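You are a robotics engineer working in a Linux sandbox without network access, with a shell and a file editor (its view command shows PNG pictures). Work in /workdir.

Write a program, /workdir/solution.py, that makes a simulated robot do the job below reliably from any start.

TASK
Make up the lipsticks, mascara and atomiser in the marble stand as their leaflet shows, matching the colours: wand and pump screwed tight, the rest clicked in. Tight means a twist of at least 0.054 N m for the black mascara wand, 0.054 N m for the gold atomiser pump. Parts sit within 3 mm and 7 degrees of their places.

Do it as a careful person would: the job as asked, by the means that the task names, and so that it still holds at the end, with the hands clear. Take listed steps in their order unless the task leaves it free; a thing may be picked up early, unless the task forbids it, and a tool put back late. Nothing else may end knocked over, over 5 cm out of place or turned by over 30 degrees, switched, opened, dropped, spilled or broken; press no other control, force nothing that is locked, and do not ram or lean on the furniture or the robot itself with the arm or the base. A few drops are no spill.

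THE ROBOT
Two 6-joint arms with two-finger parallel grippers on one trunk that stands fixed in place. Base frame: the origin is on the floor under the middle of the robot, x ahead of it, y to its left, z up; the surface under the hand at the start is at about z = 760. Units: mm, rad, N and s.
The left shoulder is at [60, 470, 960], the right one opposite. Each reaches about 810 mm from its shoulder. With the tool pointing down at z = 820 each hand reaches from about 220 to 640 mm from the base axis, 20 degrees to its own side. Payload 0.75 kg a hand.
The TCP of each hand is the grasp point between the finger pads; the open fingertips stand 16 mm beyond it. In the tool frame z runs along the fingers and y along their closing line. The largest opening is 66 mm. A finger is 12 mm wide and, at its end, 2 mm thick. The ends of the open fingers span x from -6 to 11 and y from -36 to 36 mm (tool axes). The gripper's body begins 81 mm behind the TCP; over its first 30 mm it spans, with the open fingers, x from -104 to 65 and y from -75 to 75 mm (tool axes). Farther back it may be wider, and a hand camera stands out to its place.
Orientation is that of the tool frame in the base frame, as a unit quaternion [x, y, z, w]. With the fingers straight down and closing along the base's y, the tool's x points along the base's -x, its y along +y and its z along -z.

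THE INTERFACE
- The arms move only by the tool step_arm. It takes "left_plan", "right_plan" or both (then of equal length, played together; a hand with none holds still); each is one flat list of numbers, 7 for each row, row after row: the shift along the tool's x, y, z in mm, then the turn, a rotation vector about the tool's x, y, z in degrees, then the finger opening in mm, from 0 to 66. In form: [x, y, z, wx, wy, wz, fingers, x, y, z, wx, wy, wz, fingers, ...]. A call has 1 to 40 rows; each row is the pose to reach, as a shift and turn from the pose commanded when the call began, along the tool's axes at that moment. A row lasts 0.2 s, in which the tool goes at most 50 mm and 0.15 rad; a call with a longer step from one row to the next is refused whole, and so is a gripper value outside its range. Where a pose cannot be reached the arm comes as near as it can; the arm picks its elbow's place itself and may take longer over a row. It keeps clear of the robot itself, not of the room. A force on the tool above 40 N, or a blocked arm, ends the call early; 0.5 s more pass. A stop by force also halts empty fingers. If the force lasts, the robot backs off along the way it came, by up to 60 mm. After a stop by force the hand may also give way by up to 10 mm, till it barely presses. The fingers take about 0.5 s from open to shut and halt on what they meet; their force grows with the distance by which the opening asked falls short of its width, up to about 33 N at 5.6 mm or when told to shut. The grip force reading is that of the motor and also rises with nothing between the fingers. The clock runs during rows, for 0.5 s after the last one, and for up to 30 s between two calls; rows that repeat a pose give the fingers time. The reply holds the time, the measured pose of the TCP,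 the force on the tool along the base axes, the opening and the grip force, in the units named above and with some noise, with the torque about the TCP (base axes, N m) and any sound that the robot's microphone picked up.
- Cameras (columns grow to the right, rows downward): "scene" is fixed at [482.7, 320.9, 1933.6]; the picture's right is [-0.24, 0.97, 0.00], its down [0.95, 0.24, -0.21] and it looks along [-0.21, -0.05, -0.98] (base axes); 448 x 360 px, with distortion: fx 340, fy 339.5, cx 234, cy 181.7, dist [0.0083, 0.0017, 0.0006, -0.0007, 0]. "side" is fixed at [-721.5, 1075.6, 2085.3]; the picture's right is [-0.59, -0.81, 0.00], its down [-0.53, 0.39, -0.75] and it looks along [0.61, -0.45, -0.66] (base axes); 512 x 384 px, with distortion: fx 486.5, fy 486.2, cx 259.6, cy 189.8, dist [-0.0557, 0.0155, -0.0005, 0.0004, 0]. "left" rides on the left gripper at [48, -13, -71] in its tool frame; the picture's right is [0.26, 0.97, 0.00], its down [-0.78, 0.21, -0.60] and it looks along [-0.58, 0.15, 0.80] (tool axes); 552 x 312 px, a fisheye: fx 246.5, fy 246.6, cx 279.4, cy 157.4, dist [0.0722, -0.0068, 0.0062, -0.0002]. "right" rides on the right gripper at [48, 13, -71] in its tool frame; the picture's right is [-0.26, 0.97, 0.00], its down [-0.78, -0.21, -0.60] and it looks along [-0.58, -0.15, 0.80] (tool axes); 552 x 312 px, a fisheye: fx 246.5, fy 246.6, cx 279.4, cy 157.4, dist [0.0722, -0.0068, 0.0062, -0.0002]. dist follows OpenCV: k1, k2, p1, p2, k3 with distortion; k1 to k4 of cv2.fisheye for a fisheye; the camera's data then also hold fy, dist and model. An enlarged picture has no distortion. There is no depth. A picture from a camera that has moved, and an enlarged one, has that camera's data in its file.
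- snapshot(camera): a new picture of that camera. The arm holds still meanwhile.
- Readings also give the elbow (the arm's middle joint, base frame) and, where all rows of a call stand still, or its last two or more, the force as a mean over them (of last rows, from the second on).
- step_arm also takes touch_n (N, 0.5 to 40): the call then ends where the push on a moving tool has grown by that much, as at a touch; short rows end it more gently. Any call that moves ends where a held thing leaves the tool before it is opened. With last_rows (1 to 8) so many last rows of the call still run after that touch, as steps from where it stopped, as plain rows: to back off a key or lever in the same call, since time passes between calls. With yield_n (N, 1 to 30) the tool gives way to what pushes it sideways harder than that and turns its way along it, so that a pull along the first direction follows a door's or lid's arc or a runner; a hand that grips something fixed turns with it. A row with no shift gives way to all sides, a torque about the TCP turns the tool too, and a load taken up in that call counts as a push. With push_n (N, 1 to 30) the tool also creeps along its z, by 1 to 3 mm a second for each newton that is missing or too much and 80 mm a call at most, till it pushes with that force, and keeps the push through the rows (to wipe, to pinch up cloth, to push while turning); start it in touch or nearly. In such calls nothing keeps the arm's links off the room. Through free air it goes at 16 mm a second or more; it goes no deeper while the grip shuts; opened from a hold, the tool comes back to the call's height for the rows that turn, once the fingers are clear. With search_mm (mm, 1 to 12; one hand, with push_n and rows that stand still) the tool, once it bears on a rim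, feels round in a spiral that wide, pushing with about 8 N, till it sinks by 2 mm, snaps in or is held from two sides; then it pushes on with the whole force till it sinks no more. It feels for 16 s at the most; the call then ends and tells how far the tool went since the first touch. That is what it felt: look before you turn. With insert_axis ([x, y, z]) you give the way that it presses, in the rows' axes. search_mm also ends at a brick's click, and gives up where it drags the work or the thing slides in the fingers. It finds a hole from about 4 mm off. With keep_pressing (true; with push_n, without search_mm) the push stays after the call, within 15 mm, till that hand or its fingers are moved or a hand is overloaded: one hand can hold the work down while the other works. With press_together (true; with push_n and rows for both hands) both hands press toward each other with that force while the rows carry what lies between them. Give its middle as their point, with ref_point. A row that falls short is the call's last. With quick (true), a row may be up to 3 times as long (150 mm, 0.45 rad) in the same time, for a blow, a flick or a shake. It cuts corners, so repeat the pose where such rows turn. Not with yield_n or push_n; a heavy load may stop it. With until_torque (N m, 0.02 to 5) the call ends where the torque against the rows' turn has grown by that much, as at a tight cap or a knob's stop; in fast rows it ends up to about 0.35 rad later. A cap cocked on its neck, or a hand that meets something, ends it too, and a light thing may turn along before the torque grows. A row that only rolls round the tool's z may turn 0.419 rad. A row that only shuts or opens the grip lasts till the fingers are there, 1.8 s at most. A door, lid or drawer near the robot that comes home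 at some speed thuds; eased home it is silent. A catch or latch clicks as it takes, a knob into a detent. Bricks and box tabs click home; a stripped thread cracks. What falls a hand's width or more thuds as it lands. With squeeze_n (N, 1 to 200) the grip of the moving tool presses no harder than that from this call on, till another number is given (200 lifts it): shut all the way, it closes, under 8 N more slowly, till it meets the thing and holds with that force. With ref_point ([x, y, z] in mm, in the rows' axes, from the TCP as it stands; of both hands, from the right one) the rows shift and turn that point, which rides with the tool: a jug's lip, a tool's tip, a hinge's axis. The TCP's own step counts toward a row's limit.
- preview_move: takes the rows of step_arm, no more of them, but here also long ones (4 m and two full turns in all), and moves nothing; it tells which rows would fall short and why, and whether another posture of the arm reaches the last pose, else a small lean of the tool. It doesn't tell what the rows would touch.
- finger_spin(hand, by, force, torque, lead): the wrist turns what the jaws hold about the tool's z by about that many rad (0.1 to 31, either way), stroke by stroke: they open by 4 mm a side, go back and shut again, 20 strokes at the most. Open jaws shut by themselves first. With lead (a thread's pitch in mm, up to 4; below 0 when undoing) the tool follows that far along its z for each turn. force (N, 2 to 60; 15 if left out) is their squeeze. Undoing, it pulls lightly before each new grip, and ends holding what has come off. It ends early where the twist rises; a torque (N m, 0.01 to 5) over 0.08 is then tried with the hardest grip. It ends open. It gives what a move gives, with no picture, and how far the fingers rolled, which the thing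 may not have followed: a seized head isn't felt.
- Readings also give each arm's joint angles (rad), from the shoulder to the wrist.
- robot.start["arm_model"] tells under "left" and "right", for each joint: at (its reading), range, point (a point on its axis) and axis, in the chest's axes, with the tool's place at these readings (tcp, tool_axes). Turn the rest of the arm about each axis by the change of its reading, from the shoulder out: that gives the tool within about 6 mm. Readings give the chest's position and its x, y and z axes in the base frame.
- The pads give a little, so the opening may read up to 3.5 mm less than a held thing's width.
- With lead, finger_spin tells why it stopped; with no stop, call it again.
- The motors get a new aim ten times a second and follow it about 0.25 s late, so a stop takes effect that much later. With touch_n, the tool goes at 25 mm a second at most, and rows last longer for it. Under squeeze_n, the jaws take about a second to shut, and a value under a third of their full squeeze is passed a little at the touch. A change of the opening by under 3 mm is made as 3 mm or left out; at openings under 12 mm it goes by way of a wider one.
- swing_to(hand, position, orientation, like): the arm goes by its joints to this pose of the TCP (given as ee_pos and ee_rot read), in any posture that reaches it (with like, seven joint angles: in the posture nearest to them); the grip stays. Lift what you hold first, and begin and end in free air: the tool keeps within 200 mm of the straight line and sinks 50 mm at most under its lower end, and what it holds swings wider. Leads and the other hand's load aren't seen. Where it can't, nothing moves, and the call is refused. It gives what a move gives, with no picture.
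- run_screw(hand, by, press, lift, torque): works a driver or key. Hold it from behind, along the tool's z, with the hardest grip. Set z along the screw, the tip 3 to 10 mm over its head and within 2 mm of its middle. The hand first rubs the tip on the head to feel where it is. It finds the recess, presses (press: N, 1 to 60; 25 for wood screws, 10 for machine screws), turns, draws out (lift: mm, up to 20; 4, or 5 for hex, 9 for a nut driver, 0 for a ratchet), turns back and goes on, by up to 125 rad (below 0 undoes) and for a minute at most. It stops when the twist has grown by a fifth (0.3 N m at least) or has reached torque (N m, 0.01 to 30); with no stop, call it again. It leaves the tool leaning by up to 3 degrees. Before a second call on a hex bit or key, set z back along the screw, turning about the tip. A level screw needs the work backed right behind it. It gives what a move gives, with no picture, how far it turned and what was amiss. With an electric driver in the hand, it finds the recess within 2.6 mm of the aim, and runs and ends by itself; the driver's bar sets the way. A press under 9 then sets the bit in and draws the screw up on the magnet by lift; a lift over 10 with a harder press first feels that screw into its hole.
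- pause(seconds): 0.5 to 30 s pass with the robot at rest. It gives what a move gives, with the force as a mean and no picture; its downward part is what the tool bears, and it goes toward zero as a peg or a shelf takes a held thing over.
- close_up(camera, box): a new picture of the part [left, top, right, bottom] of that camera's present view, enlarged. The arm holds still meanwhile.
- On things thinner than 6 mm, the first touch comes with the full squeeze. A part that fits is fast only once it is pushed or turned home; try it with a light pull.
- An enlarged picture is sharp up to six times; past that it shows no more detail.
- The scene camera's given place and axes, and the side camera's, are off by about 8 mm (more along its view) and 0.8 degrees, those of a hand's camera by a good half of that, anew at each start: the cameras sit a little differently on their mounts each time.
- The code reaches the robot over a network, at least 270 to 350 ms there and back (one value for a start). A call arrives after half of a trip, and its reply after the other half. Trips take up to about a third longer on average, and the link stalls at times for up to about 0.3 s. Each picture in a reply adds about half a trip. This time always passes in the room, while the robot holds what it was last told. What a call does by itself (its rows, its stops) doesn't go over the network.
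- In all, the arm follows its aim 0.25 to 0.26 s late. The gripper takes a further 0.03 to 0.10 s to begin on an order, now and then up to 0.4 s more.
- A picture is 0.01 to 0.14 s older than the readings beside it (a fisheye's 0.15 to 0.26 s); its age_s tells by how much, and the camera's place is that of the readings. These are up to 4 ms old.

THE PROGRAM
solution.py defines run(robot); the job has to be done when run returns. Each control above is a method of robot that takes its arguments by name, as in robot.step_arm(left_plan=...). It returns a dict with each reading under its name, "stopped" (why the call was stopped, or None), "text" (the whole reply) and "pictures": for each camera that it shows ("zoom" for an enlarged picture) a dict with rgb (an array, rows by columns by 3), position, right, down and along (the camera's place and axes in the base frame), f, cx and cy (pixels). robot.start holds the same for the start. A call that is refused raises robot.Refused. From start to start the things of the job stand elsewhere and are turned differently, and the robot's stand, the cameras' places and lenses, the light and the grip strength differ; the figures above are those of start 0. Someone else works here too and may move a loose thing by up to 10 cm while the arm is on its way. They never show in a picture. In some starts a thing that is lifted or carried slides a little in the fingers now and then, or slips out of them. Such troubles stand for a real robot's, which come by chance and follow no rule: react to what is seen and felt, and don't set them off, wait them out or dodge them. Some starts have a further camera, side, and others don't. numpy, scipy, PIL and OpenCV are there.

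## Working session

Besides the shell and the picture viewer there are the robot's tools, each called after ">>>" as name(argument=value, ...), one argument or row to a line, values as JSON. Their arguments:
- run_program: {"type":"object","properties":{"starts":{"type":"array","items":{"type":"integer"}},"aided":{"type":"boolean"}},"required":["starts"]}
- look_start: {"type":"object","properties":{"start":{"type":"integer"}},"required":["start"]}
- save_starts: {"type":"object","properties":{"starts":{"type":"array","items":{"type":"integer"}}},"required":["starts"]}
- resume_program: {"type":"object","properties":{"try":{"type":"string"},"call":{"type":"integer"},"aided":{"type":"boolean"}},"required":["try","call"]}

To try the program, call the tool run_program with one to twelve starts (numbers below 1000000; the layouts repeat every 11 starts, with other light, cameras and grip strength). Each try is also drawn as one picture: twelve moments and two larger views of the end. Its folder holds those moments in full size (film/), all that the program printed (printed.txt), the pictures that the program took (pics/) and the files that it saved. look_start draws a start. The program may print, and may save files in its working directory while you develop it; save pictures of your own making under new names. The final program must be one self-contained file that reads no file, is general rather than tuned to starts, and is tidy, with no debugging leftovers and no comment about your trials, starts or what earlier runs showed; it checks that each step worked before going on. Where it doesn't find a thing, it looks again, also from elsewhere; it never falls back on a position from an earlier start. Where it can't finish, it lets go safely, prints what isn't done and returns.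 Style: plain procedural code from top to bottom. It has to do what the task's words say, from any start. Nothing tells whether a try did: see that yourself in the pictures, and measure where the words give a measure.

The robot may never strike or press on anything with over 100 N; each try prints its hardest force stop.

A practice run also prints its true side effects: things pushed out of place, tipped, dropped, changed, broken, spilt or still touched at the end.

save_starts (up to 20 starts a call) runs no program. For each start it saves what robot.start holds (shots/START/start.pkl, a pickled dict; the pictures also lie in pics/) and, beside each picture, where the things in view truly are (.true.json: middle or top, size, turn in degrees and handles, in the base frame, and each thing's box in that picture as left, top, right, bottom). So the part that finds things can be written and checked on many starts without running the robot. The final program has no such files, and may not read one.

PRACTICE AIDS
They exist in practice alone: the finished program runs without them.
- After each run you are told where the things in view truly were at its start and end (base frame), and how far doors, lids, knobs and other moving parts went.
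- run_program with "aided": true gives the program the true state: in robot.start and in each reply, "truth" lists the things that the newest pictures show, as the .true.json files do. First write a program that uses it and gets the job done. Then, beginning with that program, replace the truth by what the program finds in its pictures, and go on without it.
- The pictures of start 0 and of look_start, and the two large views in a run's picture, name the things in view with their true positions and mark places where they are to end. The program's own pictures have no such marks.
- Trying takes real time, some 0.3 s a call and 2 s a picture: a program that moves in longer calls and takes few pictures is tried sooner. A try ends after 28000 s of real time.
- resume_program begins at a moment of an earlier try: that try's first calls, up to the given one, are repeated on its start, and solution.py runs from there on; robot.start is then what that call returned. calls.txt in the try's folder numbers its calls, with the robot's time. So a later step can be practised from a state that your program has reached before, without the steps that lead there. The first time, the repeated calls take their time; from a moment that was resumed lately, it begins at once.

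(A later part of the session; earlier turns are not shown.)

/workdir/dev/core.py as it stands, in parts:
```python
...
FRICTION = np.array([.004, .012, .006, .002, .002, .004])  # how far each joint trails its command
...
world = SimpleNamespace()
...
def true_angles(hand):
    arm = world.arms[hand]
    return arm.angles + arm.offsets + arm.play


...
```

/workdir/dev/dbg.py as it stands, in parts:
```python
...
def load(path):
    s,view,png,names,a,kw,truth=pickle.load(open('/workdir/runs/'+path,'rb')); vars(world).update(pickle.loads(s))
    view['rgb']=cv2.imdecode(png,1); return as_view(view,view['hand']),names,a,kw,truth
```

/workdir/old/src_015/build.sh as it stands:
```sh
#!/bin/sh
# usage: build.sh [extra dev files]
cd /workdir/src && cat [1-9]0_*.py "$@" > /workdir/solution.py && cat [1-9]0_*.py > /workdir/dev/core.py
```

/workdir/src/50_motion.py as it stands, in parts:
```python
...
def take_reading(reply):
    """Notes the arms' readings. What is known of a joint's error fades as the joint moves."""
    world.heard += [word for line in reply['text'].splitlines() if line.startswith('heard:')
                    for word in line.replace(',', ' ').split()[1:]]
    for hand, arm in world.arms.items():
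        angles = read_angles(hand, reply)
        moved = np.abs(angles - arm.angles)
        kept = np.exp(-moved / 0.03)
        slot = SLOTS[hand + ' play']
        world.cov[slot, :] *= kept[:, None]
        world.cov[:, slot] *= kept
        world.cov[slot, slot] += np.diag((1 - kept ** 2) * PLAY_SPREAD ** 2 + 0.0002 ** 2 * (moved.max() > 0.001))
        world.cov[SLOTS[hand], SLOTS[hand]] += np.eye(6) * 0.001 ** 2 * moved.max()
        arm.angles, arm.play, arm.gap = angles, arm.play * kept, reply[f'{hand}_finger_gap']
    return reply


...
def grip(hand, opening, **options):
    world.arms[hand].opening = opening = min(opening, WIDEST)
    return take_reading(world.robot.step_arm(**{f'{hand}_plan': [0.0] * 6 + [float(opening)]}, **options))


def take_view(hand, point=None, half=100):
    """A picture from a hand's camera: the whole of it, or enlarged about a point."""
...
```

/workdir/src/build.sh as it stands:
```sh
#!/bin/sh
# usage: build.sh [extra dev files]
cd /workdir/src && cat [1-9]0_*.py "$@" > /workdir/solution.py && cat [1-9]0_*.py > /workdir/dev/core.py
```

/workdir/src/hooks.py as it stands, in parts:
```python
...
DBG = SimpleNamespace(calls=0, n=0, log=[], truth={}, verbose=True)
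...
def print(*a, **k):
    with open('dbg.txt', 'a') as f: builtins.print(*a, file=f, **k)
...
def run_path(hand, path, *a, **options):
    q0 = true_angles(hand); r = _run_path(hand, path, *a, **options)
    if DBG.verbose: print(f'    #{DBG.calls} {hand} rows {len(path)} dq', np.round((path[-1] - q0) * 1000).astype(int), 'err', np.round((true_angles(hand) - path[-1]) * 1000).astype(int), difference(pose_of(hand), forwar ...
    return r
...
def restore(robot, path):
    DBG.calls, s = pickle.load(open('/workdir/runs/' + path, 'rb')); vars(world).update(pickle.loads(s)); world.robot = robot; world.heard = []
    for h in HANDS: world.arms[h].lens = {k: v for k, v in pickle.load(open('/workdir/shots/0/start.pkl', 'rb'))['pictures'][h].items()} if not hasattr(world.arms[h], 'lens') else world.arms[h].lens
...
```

```bash
cat /workdir/runs/025_start2/dbg.txt | cut -c1-200 | tail -n +13
```

```text
stroke 1 6 gap 20.6 4.5 ([470.0, 193.0, 834.0], 94.0, 1)
  4.18 q 1.517 lead 1.6 T [-0.03, -0.08, 0.02] F [0.1, -0.2, 3.0] pos [471.6, 198.3, 866.8] 
  4.56 q 1.133 lead 0.0 T [0.06, 0.02, 0.07] F [3.4, -2.0, 5.2] pos [471.7, 198.3, 866.7] 
  4.94 q 0.750 lead -1.3 T [-0.07, -0.11, 0.06] F [0.9, -0.5, 5.5] pos [471.4, 198.2, 866.5] ([468.0, 194.0, 834.0], 27.0, 3)
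  5.32 q 0.365 lead 0.9 T [0.0, -0.11, 0.07] F [-1.8, -0.3, 4.9] pos [470.8, 198.4, 866.2] 
  5.70 q -0.016 lead -2.7 T [0.0, -0.18, 0.06] F [-1.4, -0.8, 3.8] pos [470.6, 198.3, 865.8] 
  6.08 q -0.400 lead -0.1 T [-0.01, -0.19, 0.1] F [-1.9, -0.3, 3.2] pos [470.3, 198.0, 865.5] ([468.0, 195.0, 834.0], -40.0, 4)
  6.46 q -0.779 lead -5.6 T [-0.07, -0.17, 0.1] F [-2.6, 0.7, 3.3] pos [470.1, 197.9, 865.2] 
  6.84 q -1.162 lead -0.2 T [0.06, -0.02, 0.13] F [2.1, -0.7, 4.3] pos [470.2, 198.1, 864.7] 
  7.22 q -1.550 lead 3.8 T [-0.01, -0.1, 0.06] F [1.9, -1.2, 4.6] pos [470.2, 198.3, 864.5] ([470.0, 195.0, 833.0], -107.0, 3)
  7.60 q -1.930 lead -4.4 T [0.05, 0.01, 0.04] F [3.5, -2.3, 4.8] pos [470.2, 198.6, 864.2] 
stroke 2 6 gap 18.6 6.9 ([468.0, 196.0, 834.0], -107.0, 4)
  7.98 q 1.506 lead 10.9 T [0.0, -0.16, 0.04] F [1.2, -1.4, 2.3] pos [465.2, 194.9, 862.7] ([468.0, 196.0, 834.0], -131.0, 4)
  8.36 q 1.114 lead 7.9 T [-0.01, 0.03, 0.06] F [1.8, -1.3, 4.3] pos [463.2, 196.3, 862.2] ([469.0, 196.0, 833.0], -156.0, 3)
  8.74 q 0.722 lead 8.0 T [0.06, 0.02, 0.09] F [3.0, -2.7, 5.3] pos [461.1, 198.7, 862.1] ([468.0, 196.0, 833.0], 180.0, 3)
  9.12 q 0.333 lead 5.0 T [0.0, 0.02, 0.09] F [0.7, -0.1, 4.7] pos [459.4, 201.7, 861.7] ([467.0, 196.0, 833.0], 160.0, 4)
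  9.50 q -0.061 lead 9.9 T [0.12, 0.0, 0.08] F [3.1, -1.6, 4.5] pos [458.1, 205.3, 861.2] ([467.0, 195.0, 833.0], 145.0, 5)
  9.88 q -0.449 lead 4.2 T [0.06, 0.02, 0.14] F [4.1, -0.2, 4.3] pos [458.9, 209.7, 861.2] ([466.0, 195.0, 833.0], 134.0, 5)
  10.26 q -0.839 lead 6.3 T [-0.04, 0.0, 0.15] F [4.2, -0.1, 4.2] pos [460.7, 214.6, 860.8] ([466.0, 195.0, 833.0], 135.0, 5)
   #497 step_arm TEXT ['stopped in row 4 (left hand): the held thing left the tool; the commanded pose is now the measured one']
  10.64 q -1.222 lead 0.0 T [0.02, 0.03, -0.03] F [3.2, -0.9, -1.2] pos [465.9, 223.2, 860.5] ([466.0, 195.0, 833.0], 169.0, 5)
  11.02 q -1.596 lead -10.0 T [-0.1, 0.06, 0.16] F [-0.8, 2.7, 0.8] pos [465.8, 225.0, 860.5] ([468.0, 192.0, 833.0], -168.0, 4)
  11.40 q -1.974 lead -6.0 T [0.02, -0.08, 0.05] F [-4.2, 3.0, 0.1] pos [462.9, 223.6, 857.9] ([471.0, 192.0, 833.0], -160.0, 3)
   !!! MOVED #503 white mascara neck [471.0, 192.0, 834.0] -5.0 -> [476.0, 188.0, 835.0] -4.0 5
   !!! MOVED #504 purple lipstick cover [451.0, 254.0, 834.0] -49.0 -> [451.0, 248.0, 832.0] -49.0 2
   !!! MOVED #505 red lipstick case [433.0, 304.0, 791.0] 19.0 -> [439.0, 306.0, 796.0] 19.0 10
   !!! MOVED #505 purple lipstick case [452.0, 247.0, 792.0] -71.0 -> [459.0, 249.0, 796.0] -71.0 10
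   !!! MOVED #505 black mascara barrel [473.0, 191.0, 802.0] 19.0 -> [481.0, 195.0, 808.0] 19.0 14
   !!! MOVED #505 teal atomiser flask [492.0, 134.0, 803.0] 19.0 -> [500.0, 137.0, 808.0] 19.0 10
   !!! MOVED #505 red lipstick cover [433.0, 304.0, 832.0] -5.0 -> [446.0, 309.0, 836.0] -5.0 10
   !!! MOVED #505 purple lipstick cover [451.0, 248.0, 832.0] -49.0 -> [465.0, 251.0, 836.0] -49.0 10
   !!! MOVED #505 white mascara neck [473.0, 191.0, 834.0] -4.0 -> [487.0, 199.0, 839.0] -5.0 14
   !!! MOVED #506 red lipstick case [439.0, 306.0, 796.0] 19.0 -> [433.0, 304.0, 791.0] 19.0 0
   !!! MOVED #506 purple lipstick case [459.0, 249.0, 796.0] -71.0 -> [453.0, 247.0, 791.0] -71.0 0
   !!! MOVED #506 black mascara barrel [481.0, 195.0, 808.0] 19.0 -> [474.0, 190.0, 802.0] 19.0 4
   !!! MOVED #506 teal atomiser flask [500.0, 137.0, 808.0] 19.0 -> [492.0, 134.0, 803.0] 19.0 0
   !!! MOVED #506 red lipstick cover [446.0, 309.0, 836.0] -5.0 -> [433.0, 304.0, 832.0] -5.0 0
   !!! MOVED #506 purple lipstick cover [465.0, 251.0, 836.0] -49.0 -> [453.0, 247.0, 832.0] -49.0 0
   !!! MOVED #506 white mascara neck [487.0, 199.0, 839.0] -5.0 -> [476.0, 191.0, 835.0] -4.0 4
stroke 3 10 gap 0.0 25.3 ([475.0, 191.0, 832.0], 44.0, 4)
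  11.78 q 1.534 lead -6.4 T [-0.22, -0.3, 0.31] F [-4.4, 4.3, 6.7] pos [441.7, 195.3, 856.9] ([475.0, 188.0, 832.0], 47.0, 4)
  12.16 q 1.150 lead -0.4 T [-0.02, 0.07, 0.07] F [-3.7, 2.6, 1.0] pos [429.9, 176.9, 853.4] ([472.0, 191.0, 832.0], 67.0, 0)
  12.54 q 0.760 lead 5.9 T [-0.08, -0.03, 0.07] F [-3.0, 1.6, 0.2] pos [418.0, 160.0, 850.5] ([472.0, 191.0, 832.0], 67.0, 0)
stroke 4 15 gap 0.0 6.3 ([472.0, 191.0, 832.0], 67.0, 0)
  12.92 q 1.501 lead 14.0 T [0.02, -0.03, 0.03] F [-1.5, 2.2, 1.9] pos [379.1, 110.2, 851.8] ([472.0, 191.0, 832.0], 67.0, 0)
  13.30 q 1.103 lead 14.1 T [0.11, 0.04, 0.03] F [-1.3, 1.9, 1.6] pos [364.7, 95.7, 850.3] ([472.0, 191.0, 832.0], 67.0, 0)
  13.68 q 0.705 lead 13.5 T [0.08, 0.0, 0.04] F [-3.0, 4.4, 0.8] pos [349.6, 82.6, 847.6] ([472.0, 191.0, 832.0], 67.0, 0)
stroke 5 22 gap 0.0 1.4 ([472.0, 191.0, 832.0], 67.0, 0)
  14.06 q 1.484 lead 12.9 T [0.1, 0.01, 0.06] F [-0.2, 1.3, 0.9] pos [302.2, 45.1, 848.7] ([472.0, 191.0, 832.0], 67.0, 0)
  14.44 q 1.091 lead 8.8 T [-0.1, -0.02, 0.08] F [-2.0, 4.0, 0.7] pos [285.8, 36.0, 847.7] ([472.0, 191.0, 832.0], 67.0, 0)
  14.82 q 0.696 lead 10.9 T [-0.1, 0.02, 0.05] F [-2.5, 5.5, 1.7] pos [268.6, 28.2, 845.4] ([472.0, 191.0, 832.0], 67.0, 0)
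stroke 6 200 gap 0.0 25.9 ([472.0, 191.0, 832.0], 67.0, 0)
  15.20 q 1.494 lead 6.7 T [0.09, 0.03, 0.03] F [0.5, -1.9, 1.2] pos [212.2, 5.4, 846.5] ([472.0, 191.0, 832.0], 67.0, 0)
  15.58 q 1.098 lead 12.0 T [0.1, 0.0, 0.02] F [-0.4, 1.0, 1.7] pos [193.2, 0.9, 844.2] ([472.0, 191.0, 832.0], 67.0, 0)
  15.96 q 1.040 lead -326.4 T [-0.05, -0.03, 0.09] F [0.7, 2.7, 1.7] pos [192.0, -0.2, 844.2] ([472.0, 191.0, 832.0], 67.0, 0)
```

```bash
cd /workdir/runs/025_start2; python3 - <<'EOF'
import pickle, numpy as np
np.set_printoptions(suppress=True,linewidth=200,precision=2)
L=pickle.load(open('log.pkl','rb'))
for n,k,kw,r in L:
    if k=='step_arm' and (n<448 or 456<n<466 or 474<n<486 or 505<n<520):
        p=np.array(kw['left_plan']).reshape(-1,7)
        print(n,len(p),p[-1],r['left_ee_pos'],np.array(r['left_joint angles'])[[0,1,3,4,5,6]]*1000, r['stopped'] or '')
EOF
```

```text
442 1 [ 0.  0.  0.  0.  0.  0. 31.] [471.9, 197.2, 872.9] [ 578.  600. 1314.   17. 1264.  216.] 
443 8 [ -0.02   0.03   0.    -0.04   0.   -48.69  31.  ] [472.4, 196.5, 872.1] [ 578.  602. 1314.   23. 1258. 1056.] 
444 8 [  0.12  -0.27  -0.     0.03   0.07 -48.25  31.  ] [471.6, 197.1, 871.5] [ 576.  604. 1314.   24. 1260. 1897.] 
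445 1 [0. 0. 0. 0. 0. 0. 0.] [472.2, 197.0, 871.4] [ 576.  604. 1314.   24. 1257. 1897.] 
447 4 [-0.29  1.46  3.86 -0.52  0.   22.36  0.  ] [472.6, 197.3, 871.1] [ 574.  606. 1311.   24. 1262. 1518.] 
457 4 [ 0.01 -0.    0.15  0.05  0.01 21.76  0.  ] [472.9, 197.4, 869.8] [  572.   609.  1309.    26.  1262. -1518.] 
459 4 [-0.01 -0.09  0.2   0.04 -0.01 21.61  0.  ] [472.9, 197.3, 869.5] [  572.   611.  1309.    26.  1260. -1895.] 
460 1 [ 0.  0.  0.  0.  0.  0. 31.] [473.0, 197.2, 869.5] [  572.   611.  1309.    26.  1260. -1895.] 
461 16 [   0.37    1.42   -3.5    -0.55   -0.34 -109.35   31.  ] [471.6, 197.7, 867.4] [ 572.  614. 1309.   28. 1265.   -2.] 
462 15 [   0.63   -0.23   -0.     -0.2     0.2  -108.76   31.  ] [471.1, 198.3, 867.1] [ 572.  616. 1309.   30. 1269. 1899.] 
463 1 [0. 0. 0. 0. 0. 0. 0.] [471.9, 197.9, 866.9] [ 572.  616. 1309.   30. 1265. 1902.] 
465 4 [-0.55  2.08  3.84 -0.71 -0.03 22.28  0.  ] [471.6, 198.3, 866.8] [ 572.  616. 1311.   30. 1267. 1517.] 
475 4 [ 0.11 -0.12  0.57  0.07  0.02 21.99  0.  ] [470.2, 198.3, 864.5] [  572.   620.  1312.    31.  1267. -1550.] 
477 4 [ 0.04 -0.    0.18  0.02  0.01 22.22  0.  ] [470.2, 198.6, 864.2] [  572.   620.  1312.    30.  1267. -1930.] 
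478 1 [ 0.  0.  0.  0.  0.  0. 31.] [470.4, 198.4, 864.1] [  572.   620.  1312.    31.  1265. -1930.] 
479 16 [   0.36    1.34   -3.55   -0.56   -0.33 -110.2    31.  ] [468.1, 199.0, 862.5] [ 572.  623. 1314.   33. 1276.  -19.] 
480 15 [   1.92    0.05   -0.01   -0.61    0.38 -109.74   31.  ] [465.5, 195.0, 862.5] [ 581.  625. 1309.   38. 1279. 1892.] 
481 1 [0. 0. 0. 0. 0. 0. 0.] [467.4, 193.6, 862.7] [ 581.  625. 1307.   38. 1271. 1901.] 
483 5 [ 1.78  2.03  2.96 -0.58  0.14 22.79  0.  ] [465.2, 194.9, 862.7] [ 581.  627. 1307.   40. 1283. 1506.] 
485 4 [ 0.45  2.77  2.72 -0.95  0.36 22.58  0.  ] [463.2, 196.3, 862.2] [ 579.  628. 1307.   40. 1295. 1114.] 
506 1 [0. 0. 0. 0. 0. 0. 0.] [452.9, 209.0, 858.8] [ 574.  634. 1316.   30. 1358. 1911.] 
508 5 [30.31  9.81  2.15  0.17  0.69 25.37  0.  ] [441.7, 195.3, 856.9] [ 607.  637. 1316.   42. 1361. 1534.] 
510 5 [17.59  0.18  3.33 -0.3   0.46 23.32  0.  ] [429.9, 176.9, 853.4] [ 648.  644. 1316.   54. 1351. 1150.] 
512 5 [19.69 -9.21  3.28  0.19  0.23 24.16  0.  ] [418.0, 160.0, 850.5] [ 684.  651. 1314.   70. 1340.  761.] 
514 1 [ 0.  0.  0.  0.  0.  0. 31.] [417.8, 160.5, 850.5] [ 686.  651. 1314.   68. 1344.  761.] 
515 6 [ 13.24 -16.11  -0.36   0.77   0.25 -30.64  31.  ] [404.4, 142.7, 851.1] [ 724.  651. 1312.   84. 1339. 1319.] 
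516 6 [ 21.54  -5.6    0.62   0.23   0.66 -30.61  31.  ] [392.4, 125.6, 852.9] [ 763.  651. 1306.  101. 1332. 1888.] 
517 1 [0. 0. 0. 0. 0. 0. 0.] [392.1, 125.9, 853.0] [ 763.  651. 1306.  101. 1335. 1899.] 
519 5 [19.72  6.02  3.34  0.11  0.57 24.82  0.  ] [379.1, 110.2, 851.8] [ 799.  654. 1306.  113. 1321. 1501.] 
```

```bash
cd /workdir/src; python3 - <<'EOF'
s=open('50_motion.py').read()
s=s.replace("""        arm.angles, arm.play, arm.gap = angles, arm.play * kept, reply[f'{hand}_finger_gap']
""","""        arm.lead = arm.lead + arm.angles - angles
        arm.angles, arm.play, arm.gap = angles, arm.play * kept, reply[f'{hand}_finger_gap']
""")
open('50_motion.py','w').write(s)
EOF
cat > x2.py <<'EOF'
def tw(): t=DBG.truth['black mascara wand']; return t['centre'],t['yaw'],t['tilt']
def roll(hand, by, step=0.3):
    arm = world.arms[hand]
    count = 1 + int(abs(by) / step)
    plan = [value for k in range(1, count + 1) for value in (0, 0, 0, 0, 0, float(np.degrees(by * k / count)), float(arm.opening))]
    arm.lead = arm.lead - np.eye(6)[5] * by
    return take_reading(world.robot.step_arm(**{f'{hand}_plan': plan}))
def relax(hand):
    arm = world.arms[hand]
    return run_path(hand, [true_angles(hand)], [-arm.lead.clip(-FRICTION, FRICTION)], touching=True)
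def experiment(robot):
    DBG.verbose = False; DBG.current='wand'
    restore(robot,'022_start2/state_441.pkl')
    name,hand,other='wand','left','right'
    arm=world.arms[hand]
    total=0; relax(hand)
    for stroke,sq in enumerate((6,6,6,6,6,10,15,22,200)):
        grip(hand, 31)
        roll(hand, arm.angles[5]-1.4)
        r=grip(hand, 0, squeeze_n=sq); take_view(hand); print('stroke',stroke,sq,'gap',arm.gap,r['left_gripper_force'],tw(), arm.lead*1000)
        for k in range(2 if stroke<2 else 7 if stroke<4 else 3):
            by=1.4 if stroke<2 else .4
            r=roll(hand, by, .2); total+=by
            take_view(hand)
            print(f'  {total:.2f} q {arm.angles[5]:.3f} lead {arm.lead[5]*1000:.1f} T',r['left_ft_torque'],'F',r['left_ft_force'],'pos',r['left_ee_pos'],tw())
EOF
./build.sh hooks.py x2.py
```

```text
(no output)
```

>>> resume_program(
  try="022_start2",
  call=441,
  aided=true,
)

```text
start 2: the program ran to its end; ended at 975 s after 103 calls; force stops 0; side effects: ts wand is still touched; picture: runs/026_start2/film.png
truly, at the start (base frame, mm): marble stand middle [462.0, 220.0, 777.0], turned -71.0 degrees; red lipstick case middle [368.0, -98.0, 784.0], turned -101.0 degrees; purple lipstick case middle [504.0, -7.0, 784.0], turned -101.0 degrees; black mascara barrel middle [493.0, -64.0, 795.0], turned -101.0 degrees; teal atomiser flask middle [413.0, -166.0, 796.0], turned -101.0 degrees; red lipstick refill middle [436.0, -53.0, 795.0], turned -101.0 degrees; purple lipstick refill middle [379.0, -41.0, 795.0], turned -101.0 degrees; red lipstick cover middle [390.0, 16.0, 786.0], turned -101.0 degrees; purple lipstick cover middle [447.0, 4.0, 786.0], turned -101.0 degrees; white mascara neck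 middle [357.0, -155.0, 775.0], turned -101.0 degrees; black mascara wand middle [482.0, -121.0, 825.0], turned -101.0 degrees; gold atomiser pump middle [470.0, -178.0, 820.0], turned -101.0 degrees; teal atomiser cover middle [425.0, -110.0, 776.0], turned -101.0 degrees; refill block middle [432.0, -81.0, 794.0], turned -101.0 degrees; eye pencil middle [719.0, 82.0, 835.0], turned -89.0 degrees
truly, at the end (base frame, mm): marble stand middle [462.0, 221.0, 777.0], turned -71.0 degrees; red lipstick case middle [433.0, 307.0, 791.0], turned 19.0 degrees; purple lipstick case middle [452.0, 249.0, 791.0], turned -71.0 degrees; black mascara barrel middle [471.0, 193.0, 802.0], turned 16.0 degrees; teal atomiser flask middle [490.0, 136.0, 803.0], turned 19.0 degrees; red lipstick cover middle [433.0, 307.0, 832.0], turned -5.0 degrees; purple lipstick cover middle [452.0, 249.0, 832.0], turned -49.0 degrees; black mascara wand middle [471.0, 193.0, 830.0], turned 53.0 degrees; gold atomiser pump middle [469.0, -180.0, 820.0], turned -100.0 degrees; teal atomiser cover middle [423.0, -113.0, 776.0], turned -100.0 degrees; refill block middle [430.0, -85.0, 794.0], turned -100.0 degrees; slim lipstick cap middle [736.0, 157.0, 828.0], turned 170.0 degrees; lipstick cap middle [737.0, 181.0, 816.0], turned 172.0 degrees; eye pencil middle [719.0, 82.0, 835.0], turned -89.0 degrees; lipstick cap middle [738.0, 206.0, 806.0], turned 174.0 degrees; lipstick cap middle [762.0, 203.0, 808.0], turned 169.0 degrees
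```

```bash
cat /workdir/runs/026_start2/dbg.txt | cut -c1-170
```

```text
stroke 0 6 gap 20.3 5.8 ([471.0, 193.0, 835.0], -51.0, 1) [ 0.85 -0.24  6.75 -5.71 -5.23  1.87]
  1.40 q 0.009 lead -9.8 T [-0.1, -0.07, 0.08] F [-2.2, 0.6, -1.0] pos [473.4, 196.1, 875.6] ([471.0, 193.0, 835.0], -131.0, 0)
  2.80 q -1.389 lead -11.7 T [-0.14, -0.1, 0.1] F [-2.0, 0.1, -0.3] pos [472.9, 196.4, 875.2] ([471.0, 193.0, 834.0], 149.0, 0)
stroke 1 6 gap 20.3 3.7 ([471.0, 193.0, 834.0], 149.0, 0) [ 0.89  0.23  4.89 -2.44 -3.96  0.7 ]
  4.20 q 0.004 lead -9.0 T [-0.03, -0.03, 0.07] F [-1.2, 0.0, 0.5] pos [473.3, 196.7, 875.7] ([471.0, 193.0, 834.0], 69.0, 1)
  5.60 q -1.395 lead -9.9 T [-0.08, -0.08, 0.1] F [-1.2, 0.3, 0.1] pos [473.7, 196.5, 875.7] ([472.0, 193.0, 834.0], -11.0, 1)
stroke 2 6 gap 20.0 6.7 ([472.0, 193.0, 833.0], -10.0, 0) [ 1.6  -0.04  4.01 -3.22 -2.33  1.43]
  6.00 q 1.007 lead -10.3 T [-0.07, -0.08, 0.05] F [-4.0, 3.1, -0.1] pos [473.2, 196.7, 875.6] ([471.0, 193.0, 834.0], -33.0, 0)
  6.40 q 0.604 lead -7.2 T [-0.06, -0.06, 0.08] F [-1.0, 0.0, -1.0] pos [473.3, 196.7, 875.2] ([471.0, 193.0, 833.0], -56.0, 0)
  6.80 q 0.206 lead -9.5 T [-0.1, -0.06, 0.06] F [-4.4, 2.2, -0.1] pos [472.8, 197.0, 875.5] ([471.0, 193.0, 834.0], -79.0, 1)
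  7.20 q -0.194 lead -10.0 T [-0.11, -0.09, 0.06] F [-4.2, 2.9, 0.1] pos [473.3, 196.8, 875.9] ([471.0, 193.0, 834.0], -101.0, 1)
  7.60 q -0.593 lead -11.0 T [-0.06, 0.01, 0.09] F [-0.2, 0.3, -0.1] pos [473.7, 196.4, 876.0] ([472.0, 193.0, 834.0], -124.0, 1)
  8.00 q -0.995 lead -8.7 T [-0.1, -0.05, 0.06] F [-1.2, 1.0, -0.3] pos [473.7, 196.3, 875.8] ([472.0, 193.0, 834.0], -147.0, 1)
  8.40 q -1.393 lead -10.8 T [-0.04, 0.01, 0.06] F [-1.5, 0.1, -0.4] pos [473.6, 196.3, 875.7] ([472.0, 193.0, 834.0], -170.0, 1)
stroke 3 6 gap 20.0 7.3 ([471.0, 193.0, 833.0], -169.0, 0) [ 1.58 -0.48  6.59 -1.54 -5.02 -0.31]
  8.80 q 1.009 lead -11.4 T [-0.04, -0.03, 0.06] F [0.3, -0.8, 0.5] pos [473.8, 196.5, 875.6] ([471.0, 193.0, 832.0], 168.0, 0)
  9.20 q 0.611 lead -13.0 T [-0.11, 0.0, 0.07] F [-0.5, 0.1, 0.7] pos [473.8, 196.4, 875.6] ([471.0, 193.0, 832.0], 145.0, 0)
  9.60 q 0.210 lead -12.5 T [-0.05, -0.06, 0.05] F [-1.4, -0.6, -0.5] pos [473.8, 196.3, 875.6] ([471.0, 193.0, 832.0], 122.0, 0)
  10.00 q -0.190 lead -12.3 T [-0.09, -0.04, 0.13] F [-1.7, -0.1, 0.0] pos [473.5, 196.1, 875.6] ([471.0, 193.0, 832.0], 99.0, 0)
  10.40 q -0.593 lead -8.9 T [-0.04, 0.02, 0.06] F [-0.8, 0.0, -1.2] pos [473.4, 196.1, 875.6] ([471.0, 193.0, 832.0], 76.0, 0)
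  10.80 q -0.995 lead -7.5 T [-0.09, -0.04, 0.07] F [-1.1, 0.1, -0.9] pos [473.3, 196.1, 875.5] ([472.0, 193.0, 832.0], 53.0, 1)
  11.20 q -1.393 lead -9.2 T [-0.12, -0.02, 0.1] F [-0.5, -0.2, 0.1] pos [473.2, 196.1, 875.4] ([472.0, 193.0, 832.0], 31.0, 1)
stroke 4 6 gap 20.3 4.3 ([472.0, 193.0, 832.0], 32.0, 1) [ 0.91 -0.22  5.13 -5.44  0.49  4.07]
  11.60 q 1.000 lead -7.2 T [-0.05, -0.01, 0.07] F [-0.3, 0.4, -0.1] pos [473.3, 195.8, 875.5] ([471.0, 193.0, 832.0], 9.0, 0)
  12.00 q 0.603 lead -9.7 T [-0.13, -0.09, 0.1] F [-5.5, 3.3, 0.2] pos [473.0, 196.3, 875.7] ([471.0, 193.0, 832.0], -13.0, 0)
  12.40 q 0.201 lead -8.3 T [-0.08, -0.02, 0.1] F [-1.3, 1.4, 0.2] pos [473.5, 196.2, 875.7] ([471.0, 193.0, 832.0], -36.0, 0)
stroke 5 10 gap 20.0 8.8 ([472.0, 193.0, 831.0], -35.0, 1) [ 1.27 -0.61  6.21 -2.32 -1.99 -0.75]
  12.80 q 1.007 lead -7.5 T [-0.01, 0.05, 0.07] F [0.0, -0.4, -0.5] pos [473.7, 196.3, 875.7] ([471.0, 193.0, 831.0], -58.0, 0)
  13.20 q 0.609 lead -9.7 T [-0.1, -0.07, 0.03] F [-4.5, 2.3, -0.8] pos [473.5, 196.3, 875.7] ([471.0, 193.0, 831.0], -81.0, 0)
  13.60 q 0.210 lead -10.3 T [-0.07, -0.04, 0.07] F [0.4, 0.0, -0.3] pos [473.4, 196.2, 875.7] ([471.0, 193.0, 831.0], -104.0, 0)
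stroke 6 15 gap 20.0 12.7 ([472.0, 193.0, 831.0], -103.0, 0) [ 1.26 -0.62  6.56 -2.28 -3.78  1.69]
  14.00 q 1.011 lead -10.2 T [-0.08, -0.08, 0.08] F [-1.4, 1.2, -0.6] pos [473.6, 196.2, 875.7] ([471.0, 193.0, 831.0], -126.0, 0)
  14.40 q 0.609 lead -8.3 T [-0.01, -0.03, 0.03] F [-0.5, 0.0, -0.1] pos [473.4, 196.1, 875.7] ([471.0, 193.0, 831.0], -148.0, 0)
  14.80 q 0.211 lead -10.9 T [-0.06, -0.03, 0.06] F [-0.5, -0.5, 0.4] pos [473.2, 196.0, 875.7] ([471.0, 193.0, 831.0], -171.0, 0)
stroke 7 22 gap 19.7 19.0 ([471.0, 193.0, 831.0], -171.0, 0) [ 1.38 -0.61  6.11 -3.68 -4.23  4.05]
  15.20 q 1.008 lead -8.7 T [-0.05, -0.1, 0.08] F [-1.4, -0.9, 0.0] pos [473.3, 196.3, 875.4] ([471.0, 193.0, 830.0], 167.0, 0)
  15.60 q 0.609 lead -9.6 T [-0.05, -0.09, 0.06] F [-0.7, -0.9, 0.2] pos [473.1, 196.3, 875.3] ([471.0, 193.0, 830.0], 144.0, 0)
  16.00 q 0.206 lead -6.2 T [-0.12, -0.09, 0.06] F [0.7, -0.9, -0.6] pos [473.1, 196.3, 875.2] ([471.0, 193.0, 830.0], 121.0, 0)
stroke 8 200 gap 19.4 33.4 ([471.0, 193.0, 830.0], 121.0, 0) [ 1.32 -0.35  4.92 -2.2  -4.76  2.61]
  16.40 q 1.005 lead -6.8 T [-0.05, -0.04, 0.1] F [-3.4, 2.4, 0.8] pos [473.3, 196.7, 875.5] ([471.0, 193.0, 830.0], 99.0, 0)
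  16.80 q 0.607 lead -9.0 T [-0.06, -0.1, 0.1] F [-0.6, -0.4, -0.4] pos [473.4, 196.7, 875.1] ([471.0, 193.0, 830.0], 76.0, 0)
  17.20 q 0.206 lead -8.3 T [-0.05, -0.1, 0.09] F [0.3, 0.5, 0.0] pos [473.5, 196.6, 875.0] ([471.0, 193.0, 830.0], 53.0, 0)
```

```bash
cd /workdir/src; tail -2 ../runs/026_start2/calls.txt; python3 - <<'EOF'
s=open('x2.py').read()
s=s[:s.index('def experiment')]+'''def experiment(robot):
    DBG.verbose = False; DBG.current='wand'
    restore(robot,'022_start2/state_441.pkl'); DBG.calls=544
    name,hand,other='wand','left','right'
    arm=world.arms[hand]; take_reading(robot.start); arm.lead=np.array([1,0,5,-2,-4,-8.3])/1000
    total=17.2
    for stroke,sq in enumerate((4,6,10,15,22,200)):
        grip(hand, 31)
        r=roll(hand, arm.angles[5]-1.4); print('back', arm.lead[5]*1000, r['left_ft_torque'])
        if stroke==0:
            r=roll(hand, .3); print('free', arm.lead[5]*1000, r['left_ft_torque']);r=roll(hand, .3); print('free', arm.lead[5]*1000, r['left_ft_torque'])
        r=grip(hand, 0, squeeze_n=sq); take_view(hand); print('stroke',stroke,sq,'gap',arm.gap,r['left_gripper_force'],tw(), arm.lead*1000)
        for k in range(8 if stroke<1 else 3):
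            by=.3
            r=roll(hand, by, .1); total+=by
            take_view(hand)
            print(f'  {total:.2f} q {arm.angles[5]:.3f} lead {arm.lead[5]*1000:.1f} T',r['left_ft_torque'],'F',r['left_ft_force'],'pos',r['left_ee_pos'],tw())
'''
open('x2.py','w').write(s)
EOF
./build.sh hooks.py x2.py
```

```text
543 974.3 s step_arm
544 974.6 s snapshot
```

>>> resume_program(
  try="026_start2",
  call=544,
  aided=true,
)

```text
start 2: the program ran to its end; ended at 1054 s after 72 calls; force stops 0; side effects: ts wand is still touched; picture: runs/027_start2/film.png
truly, at the start (base frame, mm): marble stand middle [462.0, 220.0, 777.0], turned -71.0 degrees; red lipstick case middle [368.0, -98.0, 784.0], turned -101.0 degrees; purple lipstick case middle [504.0, -7.0, 784.0], turned -101.0 degrees; black mascara barrel middle [493.0, -64.0, 795.0], turned -101.0 degrees; teal atomiser flask middle [413.0, -166.0, 796.0], turned -101.0 degrees; red lipstick refill middle [436.0, -53.0, 795.0], turned -101.0 degrees; purple lipstick refill middle [379.0, -41.0, 795.0], turned -101.0 degrees; red lipstick cover middle [390.0, 16.0, 786.0], turned -101.0 degrees; purple lipstick cover middle [447.0, 4.0, 786.0], turned -101.0 degrees; white mascara neck middle [357.0, -155.0, 775.0], turned -101.0 degrees; black mascara wand middle [482.0, -121.0, 825.0], turned -101.0 degrees; gold atomiser pump middle [470.0, -178.0, 820.0], turned -101.0 degrees; teal atomiser cover middle [425.0, -110.0, 776.0], turned -101.0 degrees; refill block middle [432.0, -81.0, 794.0], turned -101.0 degrees; eye pencil middle [719.0, 82.0, 835.0], turned -89.0 degrees
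truly, at the end (base frame, mm): marble stand middle [462.0, 221.0, 777.0], turned -71.0 degrees; red lipstick case middle [433.0, 307.0, 791.0], turned 19.0 degrees; purple lipstick case middle [452.0, 249.0, 791.0], turned -71.0 degrees; black mascara barrel middle [471.0, 193.0, 802.0], turned 16.0 degrees; teal atomiser flask middle [490.0, 136.0, 803.0], turned 19.0 degrees; red lipstick cover middle [433.0, 307.0, 832.0], turned -5.0 degrees; purple lipstick cover middle [452.0, 249.0, 832.0], turned -49.0 degrees; black mascara wand middle [471.0, 193.0, 829.0], turned -54.0 degrees; gold atomiser pump middle [469.0, -180.0, 820.0], turned -100.0 degrees; teal atomiser cover middle [423.0, -113.0, 776.0], turned -100.0 degrees; refill block middle [430.0, -85.0, 794.0], turned -100.0 degrees; slim lipstick cap middle [736.0, 157.0, 828.0], turned 170.0 degrees; lipstick cap middle [737.0, 181.0, 816.0], turned 172.0 degrees; eye pencil middle [719.0, 82.0, 835.0], turned -89.0 degrees; lipstick cap middle [738.0, 206.0, 806.0], turned 174.0 degrees; lipstick cap middle [762.0, 203.0, 808.0], turned 169.0 degrees
```

```bash
cat /workdir/runs/027_start2/dbg.txt | cut -c1-170
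```

```text
back 7.91389029733125 [0.06, -0.01, -0.08]
free -11.899118265375597 [-0.06, -0.03, 0.1]
free -13.813149961072302 [-0.06, -0.03, 0.06]
stroke 0 4 gap 20.3 6.1 ([472.0, 193.0, 830.0], 54.0, 1) [ 1.3  -0.03  5.86 -1.99 -5.04 -9.09]
  17.50 q 0.506 lead -14.5 T [-0.08, -0.06, 0.08] F [-0.2, -0.6, -0.4] pos [474.1, 196.5, 875.3] ([472.0, 193.0, 830.0], 37.0, 1)
  17.80 q 0.206 lead -14.6 T [-0.04, -0.02, 0.06] F [-0.1, -0.3, 0.1] pos [474.0, 196.5, 875.2] ([472.0, 193.0, 830.0], 20.0, 1)
  18.10 q -0.096 lead -12.5 T [-0.06, -0.08, 0.09] F [-1.3, -0.5, -0.6] pos [473.9, 196.4, 875.2] ([472.0, 193.0, 830.0], 2.0, 1)
  18.40 q -0.393 lead -15.1 T [-0.12, -0.09, 0.1] F [-4.2, 3.1, 0.5] pos [473.3, 196.8, 875.4] ([471.0, 193.0, 830.0], -15.0, 1)
  18.70 q -0.696 lead -12.4 T [-0.06, -0.05, 0.1] F [-0.6, -0.6, 0.8] pos [473.9, 196.3, 875.3] ([472.0, 193.0, 830.0], -32.0, 1)
  19.00 q -0.993 lead -15.1 T [-0.03, -0.03, 0.17] F [-0.6, 0.1, 0.5] pos [473.5, 196.6, 875.3] ([471.0, 193.0, 830.0], -46.0, 1)
  19.30 q -1.299 lead -9.7 T [0.0, 0.03, 0.12] F [0.1, -0.4, -0.2] pos [473.8, 196.2, 875.3] ([472.0, 193.0, 830.0], -47.0, 1)
  19.60 q -1.592 lead -16.7 T [-0.1, -0.06, 0.09] F [-4.2, 2.1, 0.3] pos [473.5, 196.8, 875.3] ([471.0, 193.0, 830.0], -48.0, 0)
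back 4.101289050676193 [0.06, 0.03, -0.06]
stroke 1 6 gap 20.0 8.3 ([472.0, 193.0, 829.0], -47.0, 1) [ 0.67  0.25  6.73 -4.56 -3.8  -1.1 ]
  19.90 q 1.101 lead -9.4 T [-0.06, -0.02, 0.13] F [-1.3, 1.0, -0.9] pos [473.1, 196.1, 875.7] ([471.0, 193.0, 829.0], -53.0, 0)
  20.20 q 0.807 lead -15.6 T [-0.05, -0.06, 0.17] F [-4.9, 2.7, -0.5] pos [473.1, 196.2, 875.7] ([471.0, 193.0, 829.0], -53.0, 0)
  20.50 q 0.504 lead -11.9 T [0.02, -0.02, 0.19] F [-0.9, -0.8, -0.4] pos [473.5, 196.2, 875.7] ([471.0, 193.0, 829.0], -53.0, 0)
back 8.389220987517598 [0.0, -0.07, -0.1]
stroke 2 10 gap 20.0 8.7 ([472.0, 193.0, 829.0], -52.0, 1) [ 1.25  0.17  6.87 -5.61 -1.92  0.1 ]
  20.80 q 1.108 lead -13.3 T [-0.06, -0.08, 0.19] F [-5.0, 2.1, 0.3] pos [472.9, 196.4, 875.7] ([471.0, 193.0, 829.0], -53.0, 0)
  21.10 q 0.808 lead -12.8 T [-0.06, -0.09, 0.2] F [-1.0, -0.5, -0.1] pos [473.2, 196.3, 875.6] ([471.0, 193.0, 829.0], -53.0, 0)
  21.40 q 0.508 lead -13.3 T [-0.06, -0.05, 0.22] F [-1.2, 0.0, 0.1] pos [473.4, 196.3, 875.6] ([471.0, 193.0, 829.0], -53.0, 0)
back 2.9742214457555427 [0.03, 0.0, -0.06]
stroke 3 15 gap 20.0 12.8 ([471.0, 193.0, 829.0], -53.0, 0) [ 2.07  0.5   7.15 -4.1  -9.06 -0.22]
  21.70 q 1.107 lead -11.0 T [-0.08, -0.02, 0.22] F [-0.6, -0.6, -0.2] pos [473.5, 196.5, 875.9] ([471.0, 193.0, 829.0], -53.0, 0)
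  22.00 q 0.815 lead -19.1 T [-0.03, -0.02, 0.24] F [-0.5, -0.1, 1.0] pos [473.7, 196.5, 875.6] ([471.0, 193.0, 829.0], -53.0, 0)
  22.30 q 0.515 lead -19.6 T [0.04, -0.05, 0.25] F [-1.1, -0.4, 0.9] pos [473.7, 196.4, 875.7] ([471.0, 193.0, 829.0], -53.0, 0)
back 7.933636308286696 [0.01, -0.05, -0.05]
stroke 4 22 gap 19.7 18.9 ([471.0, 193.0, 829.0], -53.0, 0) [ 2.    0.33  6.78 -2.11 -6.55 -1.11]
  22.60 q 1.117 lead -18.6 T [0.04, -0.01, 0.24] F [0.5, -1.0, -0.4] pos [474.0, 197.0, 875.8] ([471.0, 193.0, 829.0], -53.0, 0)
  22.90 q 0.819 lead -20.0 T [0.05, 0.04, 0.26] F [0.8, -0.6, 0.2] pos [474.4, 196.6, 875.8] ([471.0, 193.0, 829.0], -53.0, 0)
  23.20 q 0.520 lead -21.6 T [0.08, -0.01, 0.33] F [-0.7, 0.2, -0.2] pos [474.5, 196.1, 875.9] ([471.0, 193.0, 829.0], -53.0, 0)
back 10.207739752767786 [0.1, 0.06, -0.07]
stroke 5 200 gap 19.4 32.7 ([472.0, 193.0, 829.0], -52.0, 1) [ 2.28  0.08  7.41 -3.89 -1.69 -0.09]
  23.50 q 1.112 lead -19.5 T [0.0, 0.01, 0.34] F [-0.4, -0.2, 0.3] pos [473.6, 196.6, 875.4] ([471.0, 193.0, 829.0], -53.0, 0)
  23.80 q 0.813 lead -20.8 T [0.04, -0.05, 0.33] F [-5.1, 2.0, 0.6] pos [473.8, 196.5, 875.6] ([471.0, 193.0, 829.0], -53.0, 0)
  24.10 q 0.513 lead -20.5 T [0.09, 0.04, 0.43] F [-0.1, -0.5, 0.4] pos [473.6, 196.3, 875.7] ([471.0, 193.0, 829.0], -54.0, 0)
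```

```bash
cd /workdir/src; cp -r /workdir/src /workdir/old/src_027; tail -1 ../runs/027_start2/calls.txt; cat ../runs/021_start2/dbg.txt | cut -c1-160 | tail -22; sed -n '/^def experiment/,$p' ../runs/021_start2/solution.py;  sed -n '/^def experiment/,$p' ../runs/022_start2/solution.py
```

```text
616 1053.6 s snapshot
  fit 5 #413 right z1.9 wand(14) all 0.81 own 0.74 moved [ 0.49  0.12 -0.16] [ 0.01 -0.28  0.  ]
  fit 6 #414 left z1.6 wand(14) all 0.80 own 0.62 moved [-0.17 -0.09 -0.01] [-0.07  0.13  0.03]
   look [-1.05 -0.34 24.38] belief [-1.1  0.  59.1] 0.1 truth [-1.  0. 60.] 0 0
    #415 left rows 5 dq [-2  4  0 -7 -1 11] err [ -1   2  -7   9   0 -11] [ 0.8 -0.8  0.2] F [0.0, -0.1, 3.2] f 
    #416 left rows 5 dq [ 1 -2  7 -9  0 11] err [-1 -5  8 -8 -8 10] [-0.6  0.4  0.2] F [0.3, -1.4, 2.9] f 
  aimed wand [-0.42 -0.25 23.17] 0.7
    #417 left rows 3 dq [  1  21   0 -18   0  24] err [-3  2  0  2  1 -3] [ 0.6  1.2 -1. ] F [-1.6, 0.2, 1.1] f 
  lowered [ 0.06  1.52 13.96]
    #418 left rows 4 dq [  3  19   9 -35 -10  47] err [-3  2  0  0  6  3] [ 0.8  2.1 -0.6] F [-0.1, 1.0, 1.6] f 
  lowered [0.36 2.51 4.38]
    #419 left rows 4 dq [  3  18   8 -32 -14  39] err [-2  1 -3  7  3 -7] [0.8 1.1 0.1] F [0.2, -0.1, 2.8] f 
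  lowered [ 0.38  1.44 -4.51]
    #420 left rows 4 dq [  2  19   9 -37 -10  46] err [-2  1 -3  5 -1 -8] [0.9 0.3 0.3] F [1.2, -1.1, 1.8] f 
  lowered [  0.67   0.57 -13.25]
    #421 left rows 4 dq [  2  19   8 -34  -5  47] err [ -2   1  -4  11   0 -13] [0.7 0.3 0.2] F [0.5, 0.1, 2.1] f 
  lowered [  0.24   0.55 -22.13]
    #422 left rows 2 dq [  2  13   7 -31  -4  39] err [ -2   1  -5  11  -1 -13] [ 0.8 -0.1 -0. ] F [0.8, -1.8, 3.3] f 
  lowered [  0.41   0.06 -28.05]
  fit 7 #423 right z1.9 wand(14) all 0.83 own 0.97 moved [0.87 0.38 0.55] [ 0.07 -0.25 -0.02]
  fit 8 #424 left z1.6 wand(14) all 0.77 own 0.67 moved [-0.33  0.07 -0.05] [0.02 0.13 0.  ]
   look [  1.15   0.27 -27.71] belief [ 1.3 -0.   7. ] 0.1 truth [1. 0. 8.] 0 0
== MARK in call 424
def experiment(robot):
    DBG.verbose = True; DBG.current='wand'
    restore(robot,'020_start2/state_405.pkl')
    name,hand,other='wand','left','right'
    yaw=yaw_of(inverse(seat_pose(name,0))@pose_of(name))
    def look():
        doubt(name, (0.5, 0.2, 0.5, .005, .015, .005), GRIP_HEIGHTS[kind(name)])
        observe(other, name, carry(pose_of(name), (0, 0, 25)), spread=4, half=70)
        observe(hand, name, middle_of(name), spread=3)
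        print('   look',foot_of(name),*versus(name,'neck'))
    grip(hand,0); look()
    move(hand,tool_for(name,seat_pose(name,35,yaw)),speed=6); look()
    lower(hand,name,yaw,-27,look)
    look(); mark('in')
def experiment(robot):
    DBG.verbose = False; DBG.current='wand'
    restore(robot,'021_start2/state_424.pkl')
    name,hand,other='wand','left','right'
    yaw=yaw_of(inverse(seat_pose(name,0))@pose_of(name))
    for z in (-32,-36,-40):
        move(hand,tool_for(name,seat_pose(name,z,yaw)),speed=3,touching=True); print(z,foot_of(name),*versus(name,'neck'))
    let_go(hand,name,foot_of(name)[2])
    observe(other, name, middle_of(name), spread=4, half=70); print(foot_of(name),*versus(name,'neck'))
    park(other)
    move(hand,raised(pose_of(hand),40))
    held=pointing((0,0,74),-0.4-yaw_of(pose_of(name)))@rigid((0,0,-PAD[2]))
    grasp(hand,name,held)
    print(world.arms[hand].gap,foot_of(name),*versus(name,'neck'))
    mark('gripped')
```

```bash
cd /workdir/runs; cat 015_start?/dbg.txt 019_start?/dbg.txt | grep '^  fit' | python3 -c "
import sys,re,collections,numpy as np
D=collections.defaultdict(list)
for l in sys.stdin:
    m=re.match(r'  fit \d+ #\d+ (\w+) z([\d.]+) (.*)\((\d+)\) all ([\d.]+) own ([\d.]+)',l)
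    h,z,n,c,a,o=m.groups()
    D[(h,'zoom' if float(z)>1.1 else 'full',n.split()[-1] if int(c)==1 or True else '', 'solo' if c=='1' else 'all')].append((float(a),float(o)))
for k,v in sorted(D.items()):
    v=np.array(v); print(k,len(v),'all',np.percentile(v[:,0],[0,10,50]).round(2),'own',np.percentile(v[:,1],[0,10,50]).round(2))
"
```

```text
('left', 'full', 'barrel', 'all') 51 all [0.06 0.55 0.67] own [0.   0.   0.47]
('left', 'full', 'barrel', 'solo') 6 all [0.33 0.41 0.52] own [0.33 0.41 0.52]
('left', 'full', 'case', 'all') 47 all [0.49 0.67 0.79] own [0.   0.06 0.67]
('left', 'full', 'case', 'solo') 14 all [0.04 0.4  0.64] own [0.04 0.4  0.64]
('left', 'full', 'cover', 'all') 6 all [0.38 0.45 0.64] own [0.46 0.57 0.76]
('left', 'full', 'cover', 'solo') 6 all [0.13 0.2  0.44] own [0.13 0.2  0.44]
('left', 'full', 'flask', 'all') 9 all [0.64 0.67 0.7 ] own [0.53 0.53 0.58]
('left', 'full', 'flask', 'solo') 5 all [0.46 0.48 0.55] own [0.46 0.48 0.55]
('left', 'full', 'neck', 'all') 6 all [0.24 0.34 0.55] own [0.   0.16 0.42]
('left', 'full', 'neck', 'solo') 3 all [0.27 0.29 0.35] own [0.27 0.29 0.35]
('left', 'full', 'refill', 'all') 9 all [0.04 0.34 0.61] own [0.   0.18 0.43]
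('left', 'full', 'refill', 'solo') 8 all [0.   0.11 0.18] own [0.   0.11 0.18]
('left', 'full', 'stand', 'all') 14 all [0.64 0.67 0.76] own [0.74 0.86 0.94]
('left', 'full', 'stand', 'solo') 14 all [0.76 0.89 0.94] own [0.76 0.89 0.94]
('left', 'full', 'wand', 'all') 54 all [0.36 0.46 0.61] own [0. 0. 0.]
('left', 'zoom', 'barrel', 'all') 24 all [0.6  0.64 0.71] own [0.44 0.48 0.64]
('left', 'zoom', 'barrel', 'solo') 6 all [0.54 0.6  0.68] own [0.54 0.6  0.68]
('left', 'zoom', 'case', 'all') 36 all [0.51 0.58 0.7 ] own [0.34 0.52 0.69]
('left', 'zoom', 'case', 'solo') 13 all [0.55 0.58 0.63] own [0.55 0.58 0.63]
('left', 'zoom', 'cover', 'all') 18 all [0.29 0.38 0.51] own [0.14 0.4  0.7 ]
('left', 'zoom', 'cover', 'solo') 6 all [0.77 0.78 0.83] own [0.77 0.78 0.83]
('left', 'zoom', 'flask', 'all') 11 all [0.55 0.58 0.7 ] own [0.61 0.63 0.66]
('left', 'zoom', 'flask', 'solo') 5 all [0.61 0.63 0.66] own [0.61 0.63 0.66]
('left', 'zoom', 'neck', 'all') 9 all [0.29 0.37 0.51] own [0.   0.26 0.45]
('left', 'zoom', 'neck', 'solo') 3 all [0.33 0.35 0.42] own [0.33 0.35 0.42]
('left', 'zoom', 'refill', 'all') 19 all [0.33 0.38 0.5 ] own [0.13 0.29 0.4 ]
('left', 'zoom', 'refill', 'solo') 7 all [0.41 0.46 0.51] own [0.41 0.46 0.51]
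('right', 'full', 'barrel', 'all') 53 all [0.32 0.57 0.66] own [0.   0.   0.41]
('right', 'full', 'barrel', 'solo') 6 all [0.51 0.52 0.56] own [0.51 0.52 0.56]
('right', 'full', 'case', 'all') 48 all [0.56 0.63 0.72] own [0.   0.   0.58]
('right', 'full', 'case', 'solo') 14 all [0.54 0.56 0.62] own [0.54 0.56 0.62]
('right', 'full', 'cover', 'all') 6 all [0.42 0.43 0.58] own [0.41 0.5  0.64]
('right', 'full', 'cover', 'solo') 6 all [0.32 0.37 0.57] own [0.32 0.37 0.57]
('right', 'full', 'flask', 'all') 7 all [0.59 0.6  0.66] own [0.41 0.45 0.59]
('right', 'full', 'flask', 'solo') 5 all [0.5  0.53 0.59] own [0.5  0.53 0.59]
('right', 'full', 'neck', 'all') 3 all [0.38 0.41 0.53] own [0.26 0.28 0.37]
('right', 'full', 'neck', 'solo') 3 all [0.48 0.49 0.55] own [0.48 0.49 0.55]
('right', 'full', 'pump', 'all') 14 all [0.65 0.66 0.71] own [0.   0.63 0.74]
('right', 'full', 'refill', 'all') 10 all [0.44 0.48 0.64] own [0.45 0.48 0.6 ]
('right', 'full', 'refill', 'solo') 8 all [0.3  0.32 0.35] own [0.3  0.32 0.35]
('right', 'full', 'stand', 'all') 21 all [0.66 0.68 0.75] own [0.   0.08 0.91]
('right', 'full', 'wand', 'all') 54 all [0.51 0.57 0.67] own [0. 0. 0.]
('right', 'zoom', 'barrel', 'solo') 6 all [0.58 0.58 0.64] own [0.58 0.58 0.64]
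('right', 'zoom', 'case', 'solo') 14 all [0.56 0.57 0.66] own [0.56 0.57 0.66]
('right', 'zoom', 'cover', 'solo') 6 all [0.54 0.56 0.58] own [0.54 0.56 0.58]
('right', 'zoom', 'flask', 'solo') 5 all [0.62 0.62 0.64] own [0.62 0.62 0.64]
('right', 'zoom', 'neck', 'solo') 3 all [0.39 0.39 0.4 ] own [0.39 0.39 0.4 ]
('right', 'zoom', 'refill', 'solo') 8 all [0.42 0.43 0.47] own [0.42 0.43 0.47]
```

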